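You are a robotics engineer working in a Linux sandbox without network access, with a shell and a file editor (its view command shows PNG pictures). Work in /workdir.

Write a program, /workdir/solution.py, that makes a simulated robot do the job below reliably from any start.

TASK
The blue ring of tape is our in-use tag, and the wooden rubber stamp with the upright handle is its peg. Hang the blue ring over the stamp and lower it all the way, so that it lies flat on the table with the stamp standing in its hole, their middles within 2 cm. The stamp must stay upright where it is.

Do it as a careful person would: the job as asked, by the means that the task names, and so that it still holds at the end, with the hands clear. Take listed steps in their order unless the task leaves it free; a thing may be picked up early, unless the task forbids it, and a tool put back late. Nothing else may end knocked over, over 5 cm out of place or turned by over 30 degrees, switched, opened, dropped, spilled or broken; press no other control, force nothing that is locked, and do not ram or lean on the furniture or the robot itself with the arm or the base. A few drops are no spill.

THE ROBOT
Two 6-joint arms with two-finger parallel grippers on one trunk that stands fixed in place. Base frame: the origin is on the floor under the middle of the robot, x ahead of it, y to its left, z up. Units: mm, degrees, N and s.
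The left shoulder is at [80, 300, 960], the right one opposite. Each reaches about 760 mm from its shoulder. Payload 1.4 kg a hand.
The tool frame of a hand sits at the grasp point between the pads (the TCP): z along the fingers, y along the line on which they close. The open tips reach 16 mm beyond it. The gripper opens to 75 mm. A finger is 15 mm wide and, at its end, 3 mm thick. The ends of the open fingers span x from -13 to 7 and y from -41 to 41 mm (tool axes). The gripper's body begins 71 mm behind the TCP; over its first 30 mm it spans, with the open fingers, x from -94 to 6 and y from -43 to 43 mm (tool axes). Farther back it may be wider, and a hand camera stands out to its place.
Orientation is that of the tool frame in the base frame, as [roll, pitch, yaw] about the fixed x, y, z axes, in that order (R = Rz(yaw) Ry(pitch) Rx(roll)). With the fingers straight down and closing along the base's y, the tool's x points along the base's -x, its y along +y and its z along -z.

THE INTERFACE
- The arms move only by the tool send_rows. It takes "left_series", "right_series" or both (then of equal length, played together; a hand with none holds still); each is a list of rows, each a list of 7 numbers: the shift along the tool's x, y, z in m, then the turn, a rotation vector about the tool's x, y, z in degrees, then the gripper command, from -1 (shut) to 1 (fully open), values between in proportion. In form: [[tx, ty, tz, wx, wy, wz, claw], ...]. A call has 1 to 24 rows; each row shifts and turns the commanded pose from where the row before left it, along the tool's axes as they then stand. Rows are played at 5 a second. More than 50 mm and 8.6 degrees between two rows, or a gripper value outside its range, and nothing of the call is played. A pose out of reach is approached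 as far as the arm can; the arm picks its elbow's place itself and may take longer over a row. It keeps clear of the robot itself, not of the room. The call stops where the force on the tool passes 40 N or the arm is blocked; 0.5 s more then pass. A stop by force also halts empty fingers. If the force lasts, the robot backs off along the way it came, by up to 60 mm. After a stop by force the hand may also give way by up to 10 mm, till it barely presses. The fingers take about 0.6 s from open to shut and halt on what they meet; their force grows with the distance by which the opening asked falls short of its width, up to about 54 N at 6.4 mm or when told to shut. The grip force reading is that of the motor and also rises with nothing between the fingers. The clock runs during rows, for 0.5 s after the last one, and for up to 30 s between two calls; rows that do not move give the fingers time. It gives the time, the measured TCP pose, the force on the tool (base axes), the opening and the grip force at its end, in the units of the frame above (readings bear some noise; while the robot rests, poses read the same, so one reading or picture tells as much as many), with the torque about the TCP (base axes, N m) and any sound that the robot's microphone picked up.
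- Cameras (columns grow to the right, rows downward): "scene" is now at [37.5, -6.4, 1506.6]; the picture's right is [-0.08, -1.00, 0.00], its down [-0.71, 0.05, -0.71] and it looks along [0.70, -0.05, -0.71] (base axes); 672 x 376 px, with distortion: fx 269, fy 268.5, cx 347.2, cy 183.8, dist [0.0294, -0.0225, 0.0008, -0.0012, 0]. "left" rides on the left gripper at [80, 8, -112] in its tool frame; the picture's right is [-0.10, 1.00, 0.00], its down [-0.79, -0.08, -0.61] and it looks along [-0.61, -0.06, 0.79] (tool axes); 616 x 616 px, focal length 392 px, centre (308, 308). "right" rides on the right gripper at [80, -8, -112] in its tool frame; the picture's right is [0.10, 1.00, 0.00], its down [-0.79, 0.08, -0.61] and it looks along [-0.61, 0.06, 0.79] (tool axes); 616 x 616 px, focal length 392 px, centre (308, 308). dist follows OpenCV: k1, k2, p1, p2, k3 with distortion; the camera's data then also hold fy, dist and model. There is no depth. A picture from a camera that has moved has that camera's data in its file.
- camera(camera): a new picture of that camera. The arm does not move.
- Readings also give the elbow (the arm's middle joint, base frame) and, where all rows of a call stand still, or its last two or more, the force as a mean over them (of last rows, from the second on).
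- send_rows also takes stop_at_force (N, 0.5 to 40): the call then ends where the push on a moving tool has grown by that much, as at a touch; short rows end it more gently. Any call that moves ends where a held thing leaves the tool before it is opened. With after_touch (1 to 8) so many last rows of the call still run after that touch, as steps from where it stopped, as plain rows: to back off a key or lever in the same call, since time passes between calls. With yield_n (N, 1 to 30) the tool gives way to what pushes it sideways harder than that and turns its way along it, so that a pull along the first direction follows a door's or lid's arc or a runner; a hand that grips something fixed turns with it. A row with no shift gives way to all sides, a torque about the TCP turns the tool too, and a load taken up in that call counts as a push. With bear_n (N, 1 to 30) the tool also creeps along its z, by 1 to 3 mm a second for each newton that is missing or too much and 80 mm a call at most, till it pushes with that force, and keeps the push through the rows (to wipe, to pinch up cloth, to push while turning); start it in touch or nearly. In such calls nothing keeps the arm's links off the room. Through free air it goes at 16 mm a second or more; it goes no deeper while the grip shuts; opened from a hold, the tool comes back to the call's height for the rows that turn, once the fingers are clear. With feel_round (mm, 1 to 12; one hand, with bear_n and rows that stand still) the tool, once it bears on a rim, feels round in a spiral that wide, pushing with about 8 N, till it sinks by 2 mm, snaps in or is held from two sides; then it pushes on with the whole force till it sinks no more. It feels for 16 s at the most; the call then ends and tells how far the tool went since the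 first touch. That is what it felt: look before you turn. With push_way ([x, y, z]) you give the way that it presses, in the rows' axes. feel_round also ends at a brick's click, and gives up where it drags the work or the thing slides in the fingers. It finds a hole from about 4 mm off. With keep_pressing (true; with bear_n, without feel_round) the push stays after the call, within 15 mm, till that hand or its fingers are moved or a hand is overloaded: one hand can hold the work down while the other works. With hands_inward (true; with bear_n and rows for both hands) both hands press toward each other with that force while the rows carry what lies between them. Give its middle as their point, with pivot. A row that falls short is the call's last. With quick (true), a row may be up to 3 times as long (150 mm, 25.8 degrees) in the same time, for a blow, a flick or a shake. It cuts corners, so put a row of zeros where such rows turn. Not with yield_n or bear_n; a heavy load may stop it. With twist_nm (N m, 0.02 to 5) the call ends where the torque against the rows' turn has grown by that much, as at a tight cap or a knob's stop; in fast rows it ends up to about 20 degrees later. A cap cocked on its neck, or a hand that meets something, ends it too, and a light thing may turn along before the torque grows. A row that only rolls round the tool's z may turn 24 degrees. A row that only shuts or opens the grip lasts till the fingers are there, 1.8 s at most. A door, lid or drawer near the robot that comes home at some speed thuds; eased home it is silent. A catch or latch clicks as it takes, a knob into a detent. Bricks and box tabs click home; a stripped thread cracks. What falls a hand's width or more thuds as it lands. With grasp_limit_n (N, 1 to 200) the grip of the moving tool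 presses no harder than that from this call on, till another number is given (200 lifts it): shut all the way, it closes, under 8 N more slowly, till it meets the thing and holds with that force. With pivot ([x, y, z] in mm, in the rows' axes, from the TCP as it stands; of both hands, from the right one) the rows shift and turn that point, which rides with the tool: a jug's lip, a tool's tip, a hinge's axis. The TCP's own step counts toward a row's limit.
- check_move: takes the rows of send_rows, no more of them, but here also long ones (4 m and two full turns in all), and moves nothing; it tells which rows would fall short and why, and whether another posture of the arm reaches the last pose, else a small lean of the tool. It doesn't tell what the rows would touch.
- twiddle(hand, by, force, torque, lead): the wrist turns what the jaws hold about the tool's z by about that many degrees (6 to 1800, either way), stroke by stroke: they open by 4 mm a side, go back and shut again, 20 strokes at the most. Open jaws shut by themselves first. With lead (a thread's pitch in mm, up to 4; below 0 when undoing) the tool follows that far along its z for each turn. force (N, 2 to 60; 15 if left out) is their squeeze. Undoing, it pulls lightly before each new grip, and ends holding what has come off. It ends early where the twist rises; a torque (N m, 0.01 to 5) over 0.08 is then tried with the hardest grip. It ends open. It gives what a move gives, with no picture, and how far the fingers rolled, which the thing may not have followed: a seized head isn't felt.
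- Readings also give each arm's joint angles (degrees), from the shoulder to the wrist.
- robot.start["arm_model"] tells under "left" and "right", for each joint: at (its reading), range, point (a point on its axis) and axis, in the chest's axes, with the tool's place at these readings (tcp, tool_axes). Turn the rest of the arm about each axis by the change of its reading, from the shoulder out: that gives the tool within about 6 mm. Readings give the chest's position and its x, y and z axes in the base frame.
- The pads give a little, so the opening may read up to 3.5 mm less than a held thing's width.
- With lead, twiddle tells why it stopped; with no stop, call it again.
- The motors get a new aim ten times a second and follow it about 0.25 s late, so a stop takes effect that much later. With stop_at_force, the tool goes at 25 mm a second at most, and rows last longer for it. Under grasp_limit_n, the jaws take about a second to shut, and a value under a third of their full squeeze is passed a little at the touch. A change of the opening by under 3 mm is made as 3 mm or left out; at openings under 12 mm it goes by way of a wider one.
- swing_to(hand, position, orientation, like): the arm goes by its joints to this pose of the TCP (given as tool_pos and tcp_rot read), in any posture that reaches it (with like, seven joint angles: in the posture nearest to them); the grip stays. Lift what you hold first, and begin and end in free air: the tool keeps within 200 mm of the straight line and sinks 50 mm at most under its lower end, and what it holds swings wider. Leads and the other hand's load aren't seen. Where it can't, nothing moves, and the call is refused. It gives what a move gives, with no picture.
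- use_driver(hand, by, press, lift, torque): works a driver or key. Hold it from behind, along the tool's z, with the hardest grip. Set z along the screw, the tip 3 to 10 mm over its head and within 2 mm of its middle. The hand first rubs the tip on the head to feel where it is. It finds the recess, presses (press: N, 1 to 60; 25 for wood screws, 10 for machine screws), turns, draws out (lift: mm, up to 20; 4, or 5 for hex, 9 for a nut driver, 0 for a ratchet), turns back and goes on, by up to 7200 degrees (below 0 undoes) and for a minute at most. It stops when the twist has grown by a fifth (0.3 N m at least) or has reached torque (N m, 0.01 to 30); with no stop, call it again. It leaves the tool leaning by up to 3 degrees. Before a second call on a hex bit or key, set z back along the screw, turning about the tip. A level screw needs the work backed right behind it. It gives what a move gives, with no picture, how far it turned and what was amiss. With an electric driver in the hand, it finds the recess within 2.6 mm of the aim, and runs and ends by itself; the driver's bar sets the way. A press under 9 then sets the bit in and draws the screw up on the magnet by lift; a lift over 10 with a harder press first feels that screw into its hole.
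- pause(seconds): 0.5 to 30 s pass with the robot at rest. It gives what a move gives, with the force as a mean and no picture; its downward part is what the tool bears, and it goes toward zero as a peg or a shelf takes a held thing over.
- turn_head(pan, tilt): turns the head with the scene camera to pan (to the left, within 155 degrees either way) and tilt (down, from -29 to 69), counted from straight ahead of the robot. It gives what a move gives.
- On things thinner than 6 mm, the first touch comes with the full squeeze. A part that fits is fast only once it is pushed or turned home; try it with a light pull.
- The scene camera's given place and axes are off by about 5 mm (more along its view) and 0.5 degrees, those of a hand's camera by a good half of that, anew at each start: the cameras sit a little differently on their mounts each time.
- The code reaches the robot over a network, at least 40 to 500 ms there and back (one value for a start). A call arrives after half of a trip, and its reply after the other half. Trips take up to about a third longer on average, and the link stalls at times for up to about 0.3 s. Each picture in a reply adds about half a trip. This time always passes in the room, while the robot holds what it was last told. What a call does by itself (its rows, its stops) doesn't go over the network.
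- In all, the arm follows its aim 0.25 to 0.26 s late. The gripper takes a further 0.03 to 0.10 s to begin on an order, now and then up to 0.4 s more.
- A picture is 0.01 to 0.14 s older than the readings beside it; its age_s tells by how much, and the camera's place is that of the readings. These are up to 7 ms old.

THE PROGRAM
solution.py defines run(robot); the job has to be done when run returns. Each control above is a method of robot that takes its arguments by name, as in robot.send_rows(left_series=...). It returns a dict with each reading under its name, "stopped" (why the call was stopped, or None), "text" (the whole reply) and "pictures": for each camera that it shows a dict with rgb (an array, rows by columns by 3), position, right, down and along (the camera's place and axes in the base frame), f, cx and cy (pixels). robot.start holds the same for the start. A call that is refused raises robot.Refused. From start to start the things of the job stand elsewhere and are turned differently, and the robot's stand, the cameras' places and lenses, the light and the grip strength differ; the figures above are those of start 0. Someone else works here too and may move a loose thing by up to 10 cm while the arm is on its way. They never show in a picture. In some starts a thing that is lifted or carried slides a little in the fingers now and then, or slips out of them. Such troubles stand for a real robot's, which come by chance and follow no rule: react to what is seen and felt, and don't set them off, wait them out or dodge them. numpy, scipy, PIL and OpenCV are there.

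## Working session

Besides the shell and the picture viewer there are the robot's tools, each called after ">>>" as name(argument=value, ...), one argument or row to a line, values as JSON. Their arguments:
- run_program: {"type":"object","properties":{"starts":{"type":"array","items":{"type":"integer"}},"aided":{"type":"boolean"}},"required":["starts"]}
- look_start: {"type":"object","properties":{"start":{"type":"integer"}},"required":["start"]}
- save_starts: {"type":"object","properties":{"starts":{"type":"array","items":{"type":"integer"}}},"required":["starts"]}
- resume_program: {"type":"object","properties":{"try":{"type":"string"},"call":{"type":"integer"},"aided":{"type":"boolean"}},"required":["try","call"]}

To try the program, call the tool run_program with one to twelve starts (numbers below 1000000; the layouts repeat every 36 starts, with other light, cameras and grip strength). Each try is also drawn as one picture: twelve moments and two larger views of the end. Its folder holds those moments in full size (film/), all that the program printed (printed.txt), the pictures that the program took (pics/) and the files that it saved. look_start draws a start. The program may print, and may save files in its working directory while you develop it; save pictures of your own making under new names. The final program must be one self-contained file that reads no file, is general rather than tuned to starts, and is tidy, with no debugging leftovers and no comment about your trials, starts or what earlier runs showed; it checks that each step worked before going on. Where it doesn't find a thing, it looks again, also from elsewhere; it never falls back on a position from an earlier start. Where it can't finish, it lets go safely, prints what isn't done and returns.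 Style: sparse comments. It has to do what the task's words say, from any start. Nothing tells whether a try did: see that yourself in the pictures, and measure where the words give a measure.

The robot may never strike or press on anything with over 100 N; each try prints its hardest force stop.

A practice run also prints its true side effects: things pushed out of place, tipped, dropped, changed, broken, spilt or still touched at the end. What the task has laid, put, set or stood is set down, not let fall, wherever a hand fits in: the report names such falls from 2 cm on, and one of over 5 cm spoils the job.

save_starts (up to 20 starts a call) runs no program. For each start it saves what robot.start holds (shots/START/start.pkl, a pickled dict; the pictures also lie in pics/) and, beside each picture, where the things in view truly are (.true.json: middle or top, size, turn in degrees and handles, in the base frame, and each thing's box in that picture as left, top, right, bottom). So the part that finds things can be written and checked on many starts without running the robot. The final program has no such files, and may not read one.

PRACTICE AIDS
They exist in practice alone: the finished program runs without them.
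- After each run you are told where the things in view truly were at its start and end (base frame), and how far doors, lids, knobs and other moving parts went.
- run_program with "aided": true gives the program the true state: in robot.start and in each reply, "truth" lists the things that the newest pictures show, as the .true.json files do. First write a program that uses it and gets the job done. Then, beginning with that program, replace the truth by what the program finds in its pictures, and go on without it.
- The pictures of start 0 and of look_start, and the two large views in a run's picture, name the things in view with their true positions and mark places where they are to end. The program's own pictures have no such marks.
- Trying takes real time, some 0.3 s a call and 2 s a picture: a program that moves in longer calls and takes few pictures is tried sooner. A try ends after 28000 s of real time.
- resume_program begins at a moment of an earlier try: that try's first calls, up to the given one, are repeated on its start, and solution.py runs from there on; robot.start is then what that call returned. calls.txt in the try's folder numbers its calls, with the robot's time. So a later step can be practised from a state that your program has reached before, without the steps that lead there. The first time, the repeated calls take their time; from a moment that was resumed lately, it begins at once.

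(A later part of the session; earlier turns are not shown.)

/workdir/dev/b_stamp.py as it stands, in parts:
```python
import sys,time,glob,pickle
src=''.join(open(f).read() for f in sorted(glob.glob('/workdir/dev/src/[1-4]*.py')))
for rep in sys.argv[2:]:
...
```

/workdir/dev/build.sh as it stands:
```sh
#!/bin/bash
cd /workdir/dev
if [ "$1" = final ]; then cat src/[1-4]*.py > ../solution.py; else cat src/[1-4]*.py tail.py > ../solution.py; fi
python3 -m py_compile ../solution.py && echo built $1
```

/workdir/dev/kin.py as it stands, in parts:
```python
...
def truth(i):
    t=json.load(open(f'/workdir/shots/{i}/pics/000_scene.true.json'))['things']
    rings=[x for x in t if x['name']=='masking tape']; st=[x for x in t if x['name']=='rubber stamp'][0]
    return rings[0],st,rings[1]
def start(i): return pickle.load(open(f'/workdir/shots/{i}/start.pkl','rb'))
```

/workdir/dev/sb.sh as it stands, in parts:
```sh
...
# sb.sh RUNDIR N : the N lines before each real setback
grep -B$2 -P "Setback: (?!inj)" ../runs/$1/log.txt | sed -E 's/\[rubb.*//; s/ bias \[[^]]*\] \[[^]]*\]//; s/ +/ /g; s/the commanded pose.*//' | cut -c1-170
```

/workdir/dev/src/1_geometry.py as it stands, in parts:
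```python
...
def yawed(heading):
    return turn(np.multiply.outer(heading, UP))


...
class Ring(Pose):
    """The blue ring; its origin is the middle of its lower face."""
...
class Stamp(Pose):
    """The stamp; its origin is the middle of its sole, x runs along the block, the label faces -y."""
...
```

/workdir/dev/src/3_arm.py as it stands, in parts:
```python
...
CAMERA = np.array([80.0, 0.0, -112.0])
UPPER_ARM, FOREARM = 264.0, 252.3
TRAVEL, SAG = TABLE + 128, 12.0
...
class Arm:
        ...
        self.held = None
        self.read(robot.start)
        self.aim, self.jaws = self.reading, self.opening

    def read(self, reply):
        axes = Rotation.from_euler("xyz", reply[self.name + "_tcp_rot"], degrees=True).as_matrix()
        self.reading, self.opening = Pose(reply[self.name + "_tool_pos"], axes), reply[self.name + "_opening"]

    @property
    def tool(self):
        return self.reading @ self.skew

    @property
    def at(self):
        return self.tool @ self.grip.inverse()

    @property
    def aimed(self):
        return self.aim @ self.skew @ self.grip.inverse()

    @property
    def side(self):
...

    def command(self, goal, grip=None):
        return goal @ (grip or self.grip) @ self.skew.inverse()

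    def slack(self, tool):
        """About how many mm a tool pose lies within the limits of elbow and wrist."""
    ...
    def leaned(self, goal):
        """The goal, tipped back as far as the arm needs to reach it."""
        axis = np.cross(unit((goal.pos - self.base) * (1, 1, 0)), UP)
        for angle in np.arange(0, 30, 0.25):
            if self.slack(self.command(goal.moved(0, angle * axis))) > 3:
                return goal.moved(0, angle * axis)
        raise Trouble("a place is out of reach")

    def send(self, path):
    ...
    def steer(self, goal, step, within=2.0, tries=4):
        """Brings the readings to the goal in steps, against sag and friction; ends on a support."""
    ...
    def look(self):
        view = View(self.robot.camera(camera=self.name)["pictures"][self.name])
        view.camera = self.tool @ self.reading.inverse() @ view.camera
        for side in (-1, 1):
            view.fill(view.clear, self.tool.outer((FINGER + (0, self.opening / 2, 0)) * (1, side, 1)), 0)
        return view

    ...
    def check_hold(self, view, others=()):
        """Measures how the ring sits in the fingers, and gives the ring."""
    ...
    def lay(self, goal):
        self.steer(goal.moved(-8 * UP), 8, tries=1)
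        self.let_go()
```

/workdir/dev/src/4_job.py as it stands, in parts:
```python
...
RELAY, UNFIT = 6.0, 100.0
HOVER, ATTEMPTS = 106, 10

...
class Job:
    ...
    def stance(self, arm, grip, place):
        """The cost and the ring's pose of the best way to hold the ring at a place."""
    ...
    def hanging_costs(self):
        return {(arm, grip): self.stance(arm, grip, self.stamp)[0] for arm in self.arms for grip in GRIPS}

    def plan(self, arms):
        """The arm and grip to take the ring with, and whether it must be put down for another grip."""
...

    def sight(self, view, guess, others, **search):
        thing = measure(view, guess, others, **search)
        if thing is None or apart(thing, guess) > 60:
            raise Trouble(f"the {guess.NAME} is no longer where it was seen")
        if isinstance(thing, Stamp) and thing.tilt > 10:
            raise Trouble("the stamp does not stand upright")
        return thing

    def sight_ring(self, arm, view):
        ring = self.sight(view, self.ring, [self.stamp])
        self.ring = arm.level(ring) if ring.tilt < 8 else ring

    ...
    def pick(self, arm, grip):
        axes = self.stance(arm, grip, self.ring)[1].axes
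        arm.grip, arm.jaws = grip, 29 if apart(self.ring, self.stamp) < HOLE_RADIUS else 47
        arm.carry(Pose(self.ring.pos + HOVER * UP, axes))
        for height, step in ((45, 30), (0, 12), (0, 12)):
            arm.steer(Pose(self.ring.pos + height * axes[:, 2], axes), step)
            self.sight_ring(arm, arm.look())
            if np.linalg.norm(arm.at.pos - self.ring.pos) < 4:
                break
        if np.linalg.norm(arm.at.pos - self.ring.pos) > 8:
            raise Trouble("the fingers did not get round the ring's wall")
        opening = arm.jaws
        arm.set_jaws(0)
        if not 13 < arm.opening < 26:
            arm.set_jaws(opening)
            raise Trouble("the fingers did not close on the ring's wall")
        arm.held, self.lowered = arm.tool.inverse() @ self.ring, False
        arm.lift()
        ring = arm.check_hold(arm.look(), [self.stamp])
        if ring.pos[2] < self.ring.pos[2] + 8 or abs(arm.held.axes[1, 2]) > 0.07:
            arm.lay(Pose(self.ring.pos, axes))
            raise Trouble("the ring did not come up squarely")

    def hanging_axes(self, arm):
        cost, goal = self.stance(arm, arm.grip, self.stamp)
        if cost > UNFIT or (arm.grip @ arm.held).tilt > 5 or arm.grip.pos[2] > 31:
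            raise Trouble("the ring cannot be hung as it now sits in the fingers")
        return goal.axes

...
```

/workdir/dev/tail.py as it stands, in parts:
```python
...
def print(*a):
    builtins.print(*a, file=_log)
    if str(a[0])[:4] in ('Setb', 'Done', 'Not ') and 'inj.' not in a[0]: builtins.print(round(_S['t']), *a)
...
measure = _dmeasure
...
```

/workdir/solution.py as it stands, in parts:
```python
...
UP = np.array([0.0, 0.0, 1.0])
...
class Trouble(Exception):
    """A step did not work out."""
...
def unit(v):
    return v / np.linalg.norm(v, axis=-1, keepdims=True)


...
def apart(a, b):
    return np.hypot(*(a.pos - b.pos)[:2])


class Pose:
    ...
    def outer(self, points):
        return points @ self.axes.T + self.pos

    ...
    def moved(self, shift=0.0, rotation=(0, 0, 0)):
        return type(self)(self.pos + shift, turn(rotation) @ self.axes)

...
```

```bash
cd /workdir/dev; python3 - <<'E'
def edit(p,pairs):
    s=open(p).read()
    for a,b in pairs:
        assert s.count(a)==1,a; s=s.replace(a,b)
    open(p,'w').write(s)
edit('src/3_arm.py',[('''        axis = np.cross(unit((goal.pos - self.base) * (1, 1, 0)), UP)
        for angle in np.arange(0, 30, 0.25):
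            if self.slack(self.command(goal.moved(0, angle * axis))) > 3:
                return goal.moved(0, angle * axis)
        raise Trouble("a place is out of reach")
''','''        leans = np.outer(np.arange(0, 30, 0.02), np.cross(unit((goal.pos - self.base) * (1, 1, 0)), UP))
        reached = self.slack(self.command(goal.moved(0, leans))) > SLACK
        if not reached.any():
            raise Trouble("a place is out of reach")
        return goal.moved(0, leans[reached.argmax()])
'''),
('UPPER_ARM, FOREARM = 264.0, 252.3','UPPER_ARM, FOREARM, SLACK = 264.0, 252.3, 3.0'),
('''    def command(self, goal, grip=None):''','''    @property
    def firm(self):
        """Whether the wall sits deep and square between the fingers, with the camera clear of the table."""
        return self.grip.pos[2] < 31 and abs(self.held.axes[1, 2]) < 0.07 and (self.grip @ self.held).tilt < 5

    def command(self, goal, grip=None):''')])
edit('src/4_job.py',[('''        ring = arm.check_hold(arm.look(), [self.stamp])
        if ring.pos[2] < self.ring.pos[2] + 8 or abs(arm.held.axes[1, 2]) > 0.07:
            arm.lay(Pose(self.ring.pos, axes))
            raise Trouble("the ring did not come up squarely")
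''','''        arm.check_hold(arm.look(), [self.stamp])
        if not arm.firm:
            arm.lay(Pose(self.ring.pos, axes))
            raise Trouble("the ring slid in the fingers as it was lifted")
'''),
('''cost > UNFIT or (arm.grip @ arm.held).tilt > 5 or arm.grip.pos[2] > 31:''','''cost > UNFIT or not arm.firm:'''),
('''        for height, step in ((45, 30), (0, 12), (0, 12)):
            arm.steer(Pose(self.ring.pos + height * axes[:, 2], axes), step)
            self.sight_ring(arm, arm.look())
            if np.linalg.norm(arm.at.pos - self.ring.pos) < 4:
                break
        if np.linalg.norm(arm.at.pos - self.ring.pos) > 8:
            raise Trouble("the fingers did not get round the ring's wall")
''','''        for height, step, within in ((45, 30, 8), (0, 12, 4)):
            for _ in range(3):
                arm.steer(Pose(self.ring.pos + height * axes[:, 2], axes), step)
                self.sight_ring(arm, arm.look(), 25)
                miss = np.linalg.norm(self.ring.pos + height * axes[:, 2] - arm.at.pos)
                if miss < within:
                    break
            if miss > 2 * within:
                raise Trouble("the fingers did not get round the ring's wall")
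'''),
('''    def sight(self, view, guess, others, **search):
        thing = measure(view, guess, others, **search)
        if thing is None or apart(thing, guess) > 60:''','''    def sight(self, view, guess, others, within=60, **search):
        thing = measure(view, guess, others, **search)
        if thing is None or apart(thing, guess) > within:'''),
('''    def sight_ring(self, arm, view):
        ring = self.sight(view, self.ring, [self.stamp])''','''    def sight_ring(self, arm, view, within=60):
        ring = self.sight(view, self.ring, [self.stamp], within)'''),
('HOVER, ATTEMPTS = 106, 10','HOVER, ATTEMPTS = 106, 15')])
E
sed -i "s/ o{self.opening} F\", r/ e{r[self.name + '_joint angles'][1:5]} o{self.opening} F\", r/" tail.py
cat > hs.py <<'E'
import glob,re,sys,numpy as np
for d in sorted(glob.glob(f'/workdir/runs/{sys.argv[1]}_*')):
    L=open(d+'/log.txt').read().splitlines(); phase=''; sl=[]; res=[]; z=[]; t=[]
    for l in L:
        if l.startswith('>>'):
            if phase=='hang' and l.split()[1]=='let_go' and sl: res.append(f"sl{sl[-1]}/{int(np.median(sl))} n{len(sl)} up{np.clip(np.diff(z[4:]),0,None).sum():.0f} tilt{np.median(t[-10:]):.1f}")
            phase=l.split()[1]; sl=[]; z=[]; t=[]
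        m=re.search(r'at \[([^\]]*)\] h\S+ t(\S+) .* sl(-?\d+) ',l)
        if m: sl.append(int(m[3])); z.append(float(m[1].split()[2])); t.append(float(m[2]))
    print(d[14:],int(d.split('start')[1])%36,res)
E
./build.sh; echo "RELAY = 60" >> ../solution.py
```

```text
built
```

>>> run_program(
  starts=[187,43,79,115,47,83],
  aided=true,
)

```text
start 187: the program ran to its end; ended at 142 s after 92 calls; force stops 0; side effects: none; picture: runs/017_start187/film.png
truly, at the start (base frame, mm): masking tape middle [601.0, -73.0, 912.0], turned -10.0 degrees; work table top [820.0, 300.0, 900.0], turned -90.0 degrees; rubber stamp middle [611.0, 49.0, 939.0], turned -90.0 degrees; masking tape middle [600.0, 210.0, 912.0], turned -90.0 degrees
truly, at the end (base frame, mm): masking tape middle [618.0, 52.0, 912.0], turned 11.0 degrees; work table top [820.0, 300.0, 900.0], turned -90.0 degrees; rubber stamp middle [612.0, 51.0, 939.0], turned -85.0 degrees
142 Done: the blue ring lies flat round the stamp.

start 43: the program ran to its end; ended at 86 s after 70 calls; force stops 0; side effects: none; picture: runs/017_start43/film.png
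truly, at the start (base frame, mm): masking tape middle [601.0, -73.0, 912.0], turned -10.0 degrees; work table top [820.0, 300.0, 900.0], turned -90.0 degrees; rubber stamp middle [611.0, 49.0, 939.0], turned -90.0 degrees; masking tape middle [600.0, 210.0, 912.0], turned -90.0 degrees
truly, at the end (base frame, mm): masking tape middle [612.0, 48.0, 912.0], turned -25.0 degrees; work table top [820.0, 300.0, 900.0], turned -90.0 degrees; rubber stamp middle [611.0, 49.0, 939.0], turned -90.0 degrees
86 Done: the blue ring lies flat round the stamp.

start 79: the program ran to its end; ended at 116 s after 71 calls; force stops 0; side effects: none; picture: runs/017_start79/film.png
truly, at the start (base frame, mm): masking tape middle [601.0, -73.0, 912.0], turned -10.0 degrees; work table top [820.0, 300.0, 900.0], turned -90.0 degrees; rubber stamp middle [611.0, 49.0, 939.0], turned -90.0 degrees; masking tape middle [600.0, 210.0, 912.0], turned -90.0 degrees
truly, at the end (base frame, mm): masking tape middle [612.0, 51.0, 912.0], turned 10.0 degrees; work table top [820.0, 300.0, 900.0], turned -90.0 degrees; rubber stamp middle [611.0, 49.0, 939.0], turned -90.0 degrees
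116 Done: the blue ring lies flat round the stamp.

start 115: the program ran to its end; ended at 175 s after 105 calls; force stops 0; side effects: none; picture: runs/017_start115/film.png
truly, at the start (base frame, mm): masking tape middle [601.0, -73.0, 912.0], turned -10.0 degrees; work table top [820.0, 300.0, 900.0], turned -90.0 degrees; rubber stamp middle [611.0, 49.0, 939.0], turned -90.0 degrees; masking tape middle [600.0, 210.0, 912.0], turned -90.0 degrees
truly, at the end (base frame, mm): masking tape middle [614.0, 51.0, 912.0], turned 34.0 degrees; work table top [820.0, 300.0, 900.0], turned -90.0 degrees; rubber stamp middle [611.0, 49.0, 939.0], turned -90.0 degrees
51 Setback: the ring slipped out of the fingers.
175 Done: the blue ring lies flat round the stamp.

start 47: the program ran to its end; ended at 144 s after 89 calls; force stops 0; side effects: none; picture: runs/017_start47/film.png
truly, at the start (base frame, mm): masking tape middle [626.0, -174.0, 912.0], turned -45.0 degrees; work table top [870.0, 300.0, 900.0], turned -90.0 degrees; rubber stamp middle [638.0, 24.0, 939.0], turned -90.0 degrees; masking tape middle [650.0, 210.0, 912.0], turned -90.0 degrees
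truly, at the end (base frame, mm): masking tape middle [634.0, 26.0, 912.0], turned -4.0 degrees; work table top [870.0, 300.0, 900.0], turned -90.0 degrees; rubber stamp middle [640.0, 25.0, 939.0], turned -93.0 degrees
144 Done: the blue ring lies flat round the stamp.

start 83: the program ran to its end; ended at 153 s after 112 calls; force stops 0; side effects: none; picture: runs/017_start83/film.png
truly, at the start (base frame, mm): masking tape middle [626.0, -174.0, 912.0], turned -45.0 degrees; work table top [870.0, 300.0, 900.0], turned -90.0 degrees; rubber stamp middle [638.0, 24.0, 939.0], turned -90.0 degrees; masking tape middle [650.0, 210.0, 912.0], turned -90.0 degrees
truly, at the end (base frame, mm): masking tape middle [639.0, 27.0, 912.0], turned -7.0 degrees; work table top [870.0, 300.0, 900.0], turned -90.0 degrees; rubber stamp middle [639.0, 25.0, 939.0], turned -91.0 degrees
153 Done: the blue ring lies flat round the stamp.
```

```bash
cd /workdir/dev; python3 hs.py 017; for s in 187 47; do echo == $s; awk '/>> hang/{p=1} />> let_go/{p=0} p' ../runs/017_start$s/log.txt | sed -E 's/\[mask \[[56][0-9.]+, 2[0-9][0-9].*//; s/ +/ /g; s/ q0.*s \[mask/ [/' | cut -c1-170 | grep -v "stamp" | tail -42; done
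```

```text
017_start115 7 ['sl9/3 n25 up114 tilt1.1']
017_start187 7 ['sl9/3 n37 up124 tilt1.1']
017_start43 7 ['sl64/46 n23 up15 tilt0.4']
017_start47 11 ['sl3/3 n36 up78 tilt1.9']
017_start79 7 ['sl16/5 n25 up54 tilt0.4']
017_start83 11 ['sl3/3 n52 up127 tilt2.1']
== 187
 52.7 r n2 at [ 599.2 42.7 1017.3] h58 t0.4 bias [ 1.6 3.6 26.7] [ 2. -3.2 0.5] sl3 e[54.3, 0.0, 23.6, 52.4] o16.8 F [9.1, 5.8, 0.8] 
 53.8 r n1 at [ 599.1 43.5 1032.5] h58 t2.2 bias [ 1.6 1.4 19.8] [ 1.5 -2.4 0.2] sl3 e[52.9, 0.0, 23.9, 51.7] o16.8 F [5.1, 2.2, 1.0] 
 M6 blue ring [ 599.3 43.1 1032.3] d[ 0.3 -0.4 -0.2] tilt [-1.9 -1.3] h58 q1.00/214 0.0s [mask [594.0, 32.0, 1021.0] t2] [rubb [611.0, 49.0, 939.0] t0 y-90.0] 
 55.4 r n1 at [ 601.9 45.8 1031.8] h58 t3.0 bias [3.7 4.9 7. ] [ 0.8 -1.6 0.4] sl3 e[52.8, 0.0, 24.6, 50.3] o16.8 F [-4.3, -2.5, -3.4] 
 56.8 r n2 at [ 610.1 57.6 1013.7] h58 t3.3 bias [ 2.5 2.4 -0.3] [ 0.2 -0.7 0.2] sl3 e[55.3, 0.0, 24.7, 47.3] o16.8 F [-0.1, -1.3, -1.7] 
 58.1 r n2 at [613.5 59.8 987.8] h58 t1.4 bias [2.7 3.7 5.7] [ 0.6 -1.3 0.2] sl3 e[57.7, 0.0, 24.9, 46.5] o16.8 F [-4.9, -2.7, -2.9] 
 59.1 r n1 at [615.1 60.9 987.1] h58 t1.7 bias [ 1.3 3.7 12.5] [ 0.8 -1.7 0.3] sl3 e[58.2, 0.0, 24.3, 46.3] o16.8 F [1.8, 0.1, 0.1] 
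 60.1 r n1 at [613.9 60.8 987.7] h58 t1.5 bias [ 1.1 3.9 18.6] [ 1.2 -2.3 0.2] sl3 e[58.1, 0.0, 24.2, 46.7] o16.8 F [3.5, 1.9, -0.2] 
 61.1 r n1 at [613.1 61.5 993.2] h58 t2.0 bias [ 1.7 3.4 19.2] [ 1.2 -2.4 0.3] sl3 e[57.9, 0.0, 23.7, 46.9] o16.8 F [8.0, 3.9, -0.4] 
 M8 blue ring [612.9 61.8 992.9] d[-0.2 0.3 -0.4] tilt [-1.6 -1.2] h58 q1.00/214 0.0s [mask [608.0, 49.0, 982.0] t2] [rubb [611.0, 49.0, 939.0] t0 y-90.0] 
 62.5 r n1 at [613. 61.7 983.5] h58 t1.1 bias [ 2.2 3.8 17.9] [ 1. -2.3 0.3] sl3 e[57.3, 0.0, 26.6, 45.2] o16.8 F [10.5, 6.7, 2.9] 
 63.6 r n1 at [613.6 62.7 986.2] h58 t1.4 bias [2.7 3.6 3.2] [ 0.4 -1.1 0.2] sl3 e[57.9, 0.0, 25.1, 45.8] o16.1 F [6.1, 3.9, 0.6] 
 64.8 r n2 at [614.8 63. 973.8] h58 t0.5 bias [2.1 3.1 0.8] [ 0.3 -0.7 0.1] sl3 e[58.8, 0.0, 25.6, 45.4] o16.1 F [2.5, 1.6, 1.2] 
 M10 blue ring [615.8 65.5 972.8] d[ 0.9 2.4 -1.1] tilt [-1.8 -3.7] h58 [ [611.0, 52.0, 964.0] t4] [rubb [611.0, 49.0, 939.0] t0 y-90.0] 
 67.1 r n1 at [614.6 64.7 964.2] h58 t2.9 bias [2.6 2.8 3.4] [ 0.3 -1.2 0. ] sl3 e[60.1, 0.0, 24.2, 46.7] o16.1 F [-8.9, -6.6, -3.2] 
 68.0 r n1 at [616.7 63.5 964.3] h58 t2.7 bias [ 0.4 2.6 -0.4] [-0.3 -0.8 0.3] sl3 e[61.1, 0.0, 22.2, 47.6] o16.1 F [1.4, 0.9, 0.9] 
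 69.5 r n2 at [613.3 63.2 957.4] h58 t1.3 bias [ 1. 1.7 -3.2] [-0.2 -0.5 0.2] sl3 e[61.7, 0.0, 21.9, 48.8] o16.1 F [-7.9, -3.9, -1.8] 
 70.5 r n1 at [612.7 62.1 942.2] h58 t0.3 bias [2.2 1.9 9.2] [ 0.7 -1.4 0.2] sl3 e[62.7, 0.0, 22.5, 48.7] o16.1 F [1.5, 0.1, -0.5] 
 71.8 r n2 at [610.4 59.2 943.7] h58 t0.9 bias [ 5.6 5. 20. ] [ 2. -2.8 0.1] sl3 e[62.3, 0.0, 22.5, 49.7] o16.1 F [-9.2, -5.3, -6.2] 
 73.0 r n2 at [615.7 64.1 957.6] h58 t1.8 bias [ 3.8 3.2 17. ] [ 1.6 -2.1 0.1] sl3 e[61.9, 0.0, 21.8, 48.1] o16.1 F [5.3, 2.7, -0.7] 
 73.9 r n1 at [616.4 61.6 954.7] h58 t1.5 bias [ 1.2 3.9 16.8] [ 1.3 -1.9 0.5] sl3 e[61.5, 0.0, 23.1, 47.5] o15.9 F [10.1, 6.3, -1.5] 
 M12 blue ring [615.3 62. 952.3] d[-1.1 0.4 -2.4] tilt [-0.8 -0.8] h58 [ [608.0, 50.0, 942.0] t1] [rubb [609.0, 47.0, 939.0] t0 y-88.0] 
 75.5 r n1 at [614.3 61.5 953.6] h58 t1.1 bias [ 2.7 2.5 16.3] [ 1.3 -1.9 0.7] sl3 e[61.2, 0.0, 23.4, 47.7] o15.9 F [1.0, 1.5, -0.8] 
 76.5 r n1 at [614.7 61.9 951.9] h58 t1.1 bias [ 3.6 0.8 17.6] [ 1.2 -2.1 0.3] sl3 e[61.2, 0.0, 23.8, 47.4] o15.9 F [7.8, 6.4, 0.4] 
 77.4 r n1 at [613.4 59.4 950.9] h58 t0.7 bias [ 5.9 1.4 19.9] [ 1.4 -2.5 -0. ] sl3 e[60.4, 0.0, 25.3, 47.2] o15.9 F [0.3, -0.2, -2.2] 
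 78.4 r n1 at [618.5 62. 962.9] h58 t2.7 bias [ 3. -0.5 10.1] [ 0.5 -1.5 -0.1] sl3 e[60.4, 0.0, 23.8, 46.5] o15.9 F [2.4, 1.8, 1.5] 
 79.7 r n2 at [613. 58.1 952.5] h58 t0.5 bias [ 5.7 1.5 10.8] [ 0.9 -2. -0.2] sl3 e[61.5, 0.0, 22.4, 49.2] o15.9 F [-5.4, -2.7, -3.5] 
 M14 blue ring [614.4 58.1 954.6] d[ 1.4 -0.1 2.1] tilt [-0.6 -0.4] h58 [ [604.0, 46.0, 945.0] t1] [rubb [609.0, 47.0, 939.0] t0 y-88.0] 
 81.1 r n1 at [615.6 58.3 941.6] h58 t0.1 bias [ 8.5 3.4 21.7] [ 1.9 -3.4 -0.2] sl3 e[62.7, 0.0, 22.6, 48.7] o15.9 F [-20.1, -13.6, -7.7] 
 82.3 r n2 at [618.5 60.1 944.7] h58 t1.0 bias [ 8.5 3.5 29.5] [ 2.3 -3.9 0. ] sl3 e[62.7, 0.0, 22.6, 47.7] o15.9 F [-14.2, -8.9, -8.6] 
 83.5 r n2 at [621.7 62.6 960. ] h58 t3.1 bias [ 5.3 1.3 22. ] [ 1.5 -2.8 0.2] sl3 e[61.2, 0.0, 23.3, 46.4] o15.9 F [10.4, 6.5, 0.6] 
 84.8 r n2 at [621.5 60.9 971.6] h58 t3.9 bias [2.2 0.6 2.9] [ 0.4 -0.8 0.2] sl3 e[60.3, 0.0, 22.9, 46.9] o15.9 F [-0.4, 1.1, -1.1] 
 86.2 r n3 at [618.5 59.8 948.9] h58 t1.3 bias [2.3 1.2 6.5] [ 0.8 -1. 0.1] sl3 e[62.2, 0.0, 22.6, 48.0] o15.9 F [4.2, 2.7, 0.5] 
 M16 blue ring [618.3 59.3 949.2] d[-0.1 -0.4 0.2] tilt [-1.2 -0.6] h58 [ [609.0, 47.0, 939.0] t1] [rubb [609.0, 47.0, 939.0] t0 y-88.0] 
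 87.8 r n1 at [616.4 57.8 932.9] h58 t0.4 bias [ 3.9 3. 17.9] [ 1.5 -2. 0.2] sl3 e[62.6, 0.0, 24.6, 47.2] o15.9 F [9.3, 6.3, -0.8] 
 89.1 r n2 at [615.5 58.5 929.6] h58 t0.6 bias [ 6.1 4.3 27.8] [ 2.2 -3.1 0.2] sl3 e[62.4, 0.0, 25.5, 46.7] o15.9 F [10.0, 7.0, -1.1] 
 90.1 r n1 at [623.5 63. 968.7] h58 t4.3 bias [ 0.1 1.3 -6.2] [-0. 0.3 0.1] sl3 e[61.2, 0.0, 22.2, 46.4] o15.9 F [-4.4, -2.9, -2.2] 
 92.1 r n6 at [618.7 60.3 934.4] h58 t0.4 bias [-1.2 1.1 -6. ] [-0.3 0.4 0.3] sl3 e[63.2, 0.0, 23.6, 46.9] o15.9 F [-8.2, -5.4, -2.0] 
 M18 blue ring [614.5 58.9 925.7] d[-4.3 -1.4 -8.7] tilt [1.1 0.4] h59 [ [606.0, 46.0, 916.0] t1] [rubb [609.0, 47.0, 939.0] t0 y-88.0] 
 94.3 r n1 at [610.8 57.7 900.4] h58 t3.6 bias [ 3.8 2.8 16.2] [ 1.4 -2.1 0.3] sl5 e[64.5, 0.0, 25.4, 46.3] o15.9 F [8.9, 4.9, 2.0] 
 96.0 r n4 at [617.5 59.9 918.9] h58 t0.1 bias [ 3.8 3. 16.7] [ 1.5 -2.2 0.4] sl9 e[60.2, 0.0, 31.6, 40.9] o15.9 F [11.0, 7.0, 1.5] 
 M19 blue ring [620.7 61.1 925.3] d[3.2 1.2 6.4] tilt [-1.3 -0.5] h57 [ [617.0, 52.0, 917.0] t1] [rubb [612.0, 51.0, 939.0] t0 y-85.0] 
== 47
 49.4 r n1 at [ 628.6 -176.5 938.5] h12 t0.7 bias [ 5. 1.6 23.3] [ 0.7 -2.8 -0. ] sl57 e[38.2, 0.0, 68.8, 25.8] o19.2 F [0.2, -0.4, -3.9] 
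 50.7 r n2 at [ 628.6 -176.8 951.3] h12 t0.8 bias [ 4.7 1.4 22.1] [ 0.7 -2.8 -0. ] sl52 e[38.0, 0.0, 66.2, 28.6] o19.2 F [-1.2, -0.3, -3.7] 
 52.0 r n2 at [ 630.5 -176.4 1008.6] h12 t2.1 bias [2.8 1. 8.9] [ 0.3 -1.5 0. ] sl30 e[38.7, 0.0, 52.7, 39.9] o19.2 F [-7.0, -1.6, -5.0] 
 54.3 r n7 at [625.7 -2.7 988. ] h53 t3.6 bias [ 4.7 4.4 19.4] [ 1.1 -2.9 0.8] sl3 e[56.0, 0.0, 26.6, 50.5] o19.2 F [13.8, 4.7, 1.7] 
 55.4 r n1 at [630.7 1.8 996.5] h53 t5.8 bias [ 3.3 5.1 21.8] [ 1.2 -3. 0.9] sl3 e[55.9, 0.0, 26.4, 49.0] o19.2 F [0.1, 0.1, -1.5] 
 M6 blue ring [630.4 1.8 996.5] d[-0.3 0. 0. ] tilt [-4.9 -2.5] h53 [ [625.0, 5.0, 1019.0] t6] [rubb [638.0, 24.0, 939.0] t0 y-90.0] 
 57.1 r n1 at [633.7 7. 999.5] h53 t7.0 bias [ 4. 6. 10.5] [ 1.1 -1.9 0.7] sl3 e[56.2, 0.0, 26.5, 47.4] o19.2 F [-4.0, -1.6, -1.3] 
 58.4 r n2 at [638.6 14.5 984. ] h54 t7.0 bias [3.5 6.1 4.6] [ 0.9 -0.9 0.5] sl3 e[57.2, 0.0, 28.3, 44.1] o19.2 F [-6.4, -3.6, -2.3] 
 59.6 r n2 at [642.8 22.6 972.4] h54 t7.0 bias [2.5 4.7 0.1] [ 0.6 -0.6 0.3] sl3 e[60.1, 0.0, 25.6, 43.5] o19.2 F [-1.0, -0.8, 1.4] 
 M8 blue ring [642.9 22.2 972.5] d[ 0.1 -0.4 0.1] tilt [-6. -3.4] h54 [ [636.0, 25.0, 993.0] t7] [rubb [638.0, 24.0, 939.0] t0 y-90.0] 
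 61.4 r n1 at [643.3 22.6 958. ] h54 t5.5 bias [2. 4.3 5.2] [ 0.7 -1.1 0.4] sl3 e[62.0, 0.0, 24.4, 44.1] o19.2 F [6.7, 3.5, 0.3] 
 62.5 r n1 at [642.8 22.7 950. ] h54 t4.9 bias [1.7 3.7 8.9] [ 0.6 -1.2 0.5] sl3 e[61.9, 0.0, 26.0, 43.1] o19.2 F [7.8, 3.1, -0.8] 
 63.5 r n1 at [641.9 22. 944.4] h54 t4.2 bias [2.2 3.7 8.7] [ 0.5 -1.3 0.6] sl3 e[62.2, 0.0, 26.4, 43.2] o19.2 F [0.4, 0.6, -0.5] 
 M10 blue ring [642.3 22. 943.5] d[ 0.4 0. -0.9] tilt [-3.5 -2.1] h55 [ [635.0, 25.0, 964.0] t4] [rubb [638.0, 24.0, 939.0] t0 y-90.0] 
 66.2 r n1 at [642.6 22.2 935.2] h54 t3.4 bias [ 2.5 3.5 11.4] [ 0.9 -1.9 0.5] sl3 e[65.3, 0.0, 21.6, 46.0] o19.2 F [7.7, 4.3, -0.4] 
 67.2 r n1 at [642.2 21.2 930.2] h54 t3.1 bias [ 3.7 4.3 13. ] [ 1. -2.1 0.5] sl3 e[64.6, 0.0, 23.9, 44.8] o19.2 F [4.5, 2.5, -0.3] 
 68.3 r n1 at [643.8 22.5 929.8] h54 t3.6 bias [3.8 3.8 8.9] [ 0.8 -1.6 0.5] sl3 e[64.0, 0.0, 25.6, 43.1] o19.2 F [1.3, -0.2, -0.8] 
 69.3 r n1 at [642.1 21.3 914.9] h54 t1.7 bias [ 5.6 4.5 19.7] [ 1.7 -2.9 0.4] sl3 e[67.3, 0.0, 21.2, 46.2] o19.2 F [7.5, 4.1, 0.1] 
 70.5 r n2 at [645.6 22.9 931.5] h54 t4.1 bias [ 3.8 3.6 14. ] [ 1. -2. 0.4] sl3 e[64.2, 0.0, 25.0, 43.0] o19.2 F [-6.9, -3.7, -3.1] 
 71.8 r n1 at [643.2 22.2 929.9] h54 t3.7 bias [4.5 3.4 9.8] [ 0.7 -1.6 0.3] sl3 e[63.2, 0.0, 27.1, 42.3] o19.2 F [2.6, 1.9, -0.4] 
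 73.0 r n1 at [644.9 23.4 926.6] h54 t3.8 bias [3.4 2. 8.9] [ 0.5 -1.4 0.3] sl3 e[64.4, 0.0, 25.5, 42.6] o19.2 F [11.0, 4.9, -1.1] 
 M12 blue ring [644.1 22.8 923.5] d[-0.8 -0.6 -3.2] tilt [-2.9 -1.7] h55 [ [637.0, 27.0, 943.0] t3] [rubb [638.0, 24.0, 939.0] t0 y-90.0] 
 75.3 r n1 at [642.5 20.3 917.3] h54 t2.0 bias [ 4.8 3.1 16.2] [ 0.8 -2.4 0.4] sl3 e[65.4, 0.0, 24.2, 44.1] o19.2 F [-4.9, -3.0, -2.5] 
 76.7 r n2 at [643.6 20.6 927.8] h54 t3.3 bias [ 4.9 3.9 13. ] [ 0.7 -2. 0.4] sl3 e[63.1, 0.0, 27.2, 42.2] o19.2 F [-13.0, -6.6, -4.0] 
 77.8 r n1 at [644.7 21.9 932.6] h54 t4.0 bias [4. 3.3 5. ] [ 0.5 -1.2 0.4] sl3 e[62.8, 0.0, 27.0, 41.9] o19.2 F [-1.4, -1.0, -0.7] 
 79.0 r n2 at [642.4 21.3 917.9] h54 t2.1 bias [ 5.3 3.4 11.8] [ 1.1 -1.9 0.4] sl3 e[65.0, 0.0, 25.0, 43.6] o19.2 F [-10.0, -6.2, -2.9] 
 80.3 r n2 at [645.4 22.3 923.4] h54 t2.9 bias [ 3.7 2.5 13. ] [ 1.1 -2. 0.3] sl3 e[66.7, 0.0, 20.7, 45.4] o19.2 F [5.2, 2.7, -0.8] 
 M14 blue ring [646.1 23. 926.4] d[0.7 0.7 3. ] tilt [-2.9 -1.6] h55 [ [637.0, 26.0, 945.0] t3] [rubb [638.0, 24.0, 939.0] t0 y-90.0] 
 82.8 r n1 at [644.7 22.4 923.6] h54 t3.1 bias [4.7 2.6 9.5] [ 0.9 -1.5 0.2] sl3 e[64.2, 0.0, 26.3, 42.3] o19.2 F [-9.6, -4.7, -3.5] 
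 84.0 r n2 at [646.6 22.5 916.4] h54 t2.8 bias [3.7 2.4 6.8] [ 0.6 -1.2 0.2] sl3 e[65.1, 0.0, 26.0, 42.0] o19.2 F [-1.5, -1.0, -2.0] 
 85.4 r n2 at [647.4 23.1 907.4] h54 t2.0 bias [1.5 1.2 6.8] [ 0.6 -1.1 0.2] sl3 e[68.2, 0.0, 21.4, 44.3] o19.2 F [7.9, 4.2, 1.1] 
 86.5 r n1 at [651.5 24.7 920.8] h54 t4.5 bias [-4.7 -1.5 -6.6] [-0.9 1.6 0.2] sl3 e[64.9, 0.0, 26.6, 40.1] o19.2 F [-8.8, -4.4, -3.4] 
 88.0 r n3 at [638.4 19.2 894.1] h54 t0.9 bias [2.2 1.2 6.8] [ 0.6 -1. -0. ] sl3 e[68.0, 0.0, 23.1, 45.7] o19.2 F [5.7, 2.8, 0.1] 
 89.7 r n3 at [645.1 20.9 902.2] h54 t1.2 bias [ 2.3 2.2 12. ] [ 0.7 -1.4 -0. ] sl3 e[67.2, 0.0, 24.2, 43.3] o19.2 F [7.7, 4.1, -2.2] 
 90.8 r n1 at [645.1 21.6 909.9] h54 t1.9 bias [2.5 2.6 9.6] [ 0.6 -1.3 0.1] sl3 e[66.5, 0.0, 24.2, 43.4] o19.2 F [4.9, 1.7, -0.7] 
 M16 blue ring [644.4 21.9 910.7] d[-0.7 0.3 0.8] tilt [-1.7 -0.9] h54 [ [636.0, 25.0, 930.0] t2] [rubb [638.0, 24.0, 939.0] t0 y-90.0] 
 92.5 r n1 at [642.7 21.4 907. ] h54 t1.5 bias [4.4 3.1 8.2] [ 0.7 -1.3 0.1] sl3 e[65.4, 0.0, 27.0, 42.1] o19.2 F [-9.9, -5.2, -3.4] 
 93.7 r n2 at [645.8 23. 906.6] h54 t2.0 bias [3.4 2. 2.1] [ 0.5 -0.8 0.1] sl3 e[67.0, 0.0, 24.1, 42.8] o19.2 F [5.3, 3.4, -0.2] 
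 94.9 r n2 at [649.9 24.3 902.6] h54 t2.9 bias [-1.5 -0.4 -5. ] [-0.3 0.9 0.2] sl3 e[66.4, 0.0, 27.0, 39.7] o18.9 F [-1.6, 0.5, 0.7] 
 96.4 r n3 at [649.4 23.1 900.2] h54 t2.2 bias [ -5.6 -1.6 -14.9] [-0.8 2. 0.3] sl3 e[68.0, 0.0, 23.8, 42.0] o18.9 F [7.6, 4.9, 3.1] 
 97.7 r n2 at [647.5 22.5 895.5] h54 t1.6 bias [ -7.8 -2.1 -20.1] [-1.2 2.8 0.3] sl3 e[68.0, 0.0, 24.5, 42.0] o18.9 F [1.2, 0.9, 3.8] 
 M17 blue ring [648.5 23.3 894.3] d[ 1.1 0.9 -1.3] tilt [-1.7 -0.9] h50 [ [640.0, 28.0, 915.0] t2] [rubb [639.0, 25.0, 939.0] t0 y-90.0] 
```

```bash
cd /workdir/dev; cat > t_slack.py <<'E'
import sys,time,glob
src=''.join(open(f).read() for f in sorted(glob.glob('/workdir/dev/src/[1-4]*.py')))
for rep in sys.argv[1:]:
    a,b=rep.split('=>'); assert a in src,a; src=src.replace(a,b)
exec(src)
from kin import start,truth
class R: pass
for i in range(36):
    rb=R(); rb.start=start(i); r,s,c=truth(i); j=Job(rb)
    j.ring=Ring([*r['centre'][:2],900]); j.stamp=Stamp([*s['centre'][:2],900],yawed(s['yaw']))
    cr=Ring([*c['centre'][:2],900])
    j.taken=cKDTree(np.vstack([cr.outer(cr.HULL),cr.outer(cr.HULL*.7)])[:,:2])
    def d(arm,grip,place):
        c,g=j.stance(arm,grip,place); th=np.degrees(np.arctan2(grip.axes[0,2],-grip.axes[2,2]))
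        return f"{arm.name[0]}{np.sign(grip.pos[1]):+.0f} th{th:.0f} h{g.heading:3.0f} sl{arm.slack(arm.command(g.moved(15*UP),grip)):3.0f} c{c:4.1f}",arm.slack(arm.command(g.moved(15*UP),grip))
    arm,grip,relay=j.plan(j.arms); H=j.hanging_costs(); best=min(H,key=H.get)
    p,ps=d(arm,grip,j.ring); h,hs=d(arm,grip,j.stamp); b,bs=d(*best,j.stamp)
    if min(ps,hs)<55: print(f"{i:2d} pick",p,'| hang',h,'| best',b,'RELAY'*int(relay))
E
python3 t_slack.py
```

```text
 0 pick r+1 th45 h 15 sl108 c 0.0 | hang r+1 th45 h 65 sl 51 c 0.6 | best l-1 th45 h-65 sl 50 c 0.6 
 6 pick r+1 th48 h 30 sl 37 c 0.6 | hang r+1 th48 h 59 sl  1 c10.3 | best l-1 th45 h-62 sl 41 c 0.9 RELAY
 7 pick r+1 th48 h 38 sl 77 c 0.6 | hang r+1 th48 h 57 sl 16 c 5.1 | best l-1 th45 h-64 sl 37 c 0.9 
 8 pick r+1 th45 h 24 sl 40 c 0.0 | hang r+1 th45 h 67 sl 69 c 0.4 | best r+1 th45 h 67 sl 69 c 0.4 
 9 pick r+1 th48 h 32 sl 99 c 0.6 | hang r+1 th48 h 63 sl 35 c 1.2 | best l-1 th45 h-66 sl 53 c 0.8 
11 pick r+1 th51 h 13 sl 87 c 2.0 | hang r+1 th51 h 59 sl 15 c 6.6 | best l-1 th51 h-61 sl 31 c 3.4 
12 pick r+1 th45 h 20 sl 93 c 0.0 | hang r+1 th45 h 66 sl 45 c 0.4 | best r+1 th45 h 66 sl 45 c 0.4 
13 pick r+1 th45 h  9 sl 39 c 0.0 | hang r+1 th45 h 63 sl 67 c 0.7 | best l-1 th45 h-63 sl 41 c 0.5 
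15 pick r+1 th45 h 16 sl 51 c 0.0 | hang r+1 th45 h 65 sl 85 c 0.5 | best r+1 th45 h 65 sl 85 c 0.5 
16 pick l-1 th45 h-49 sl 39 c 0.1 | hang l-1 th45 h-64 sl 62 c 1.0 | best l-1 th45 h-64 sl 62 c 1.0 
17 pick r+1 th45 h 16 sl 62 c 0.0 | hang r+1 th45 h 59 sl 30 c 1.8 | best r+1 th48 h 64 sl 35 c 1.5 
23 pick r+1 th48 h 23 sl 47 c 0.5 | hang r+1 th48 h 61 sl 24 c 2.6 | best l-1 th45 h-63 sl 73 c 0.9 
25 pick r+1 th48 h 19 sl 89 c 0.5 | hang r+1 th48 h 58 sl 21 c 3.7 | best l-1 th51 h-58 sl 32 c 3.5 
28 pick r+1 th45 h 13 sl141 c 0.0 | hang r+1 th45 h 66 sl 37 c 0.7 | best r+1 th45 h 66 sl 37 c 0.7 
31 pick r+1 th45 h 13 sl145 c 0.0 | hang r+1 th45 h 65 sl 45 c 0.5 | best r+1 th45 h 65 sl 45 c 0.5 
32 pick l-1 th48 h-50 sl 37 c 0.6 | hang l-1 th48 h-61 sl 42 c 1.7 | best l-1 th45 h-61 sl 33 c 1.6 
33 pick r+1 th45 h 28 sl155 c 0.0 | hang r+1 th45 h 65 sl 45 c 0.5 | best r+1 th45 h 65 sl 45 c 0.5 
35 pick l-1 th45 h-40 sl 53 c 0.0 | hang l-1 th45 h-67 sl 56 c 0.8 | best l-1 th45 h-67 sl 56 c 0.8 
```

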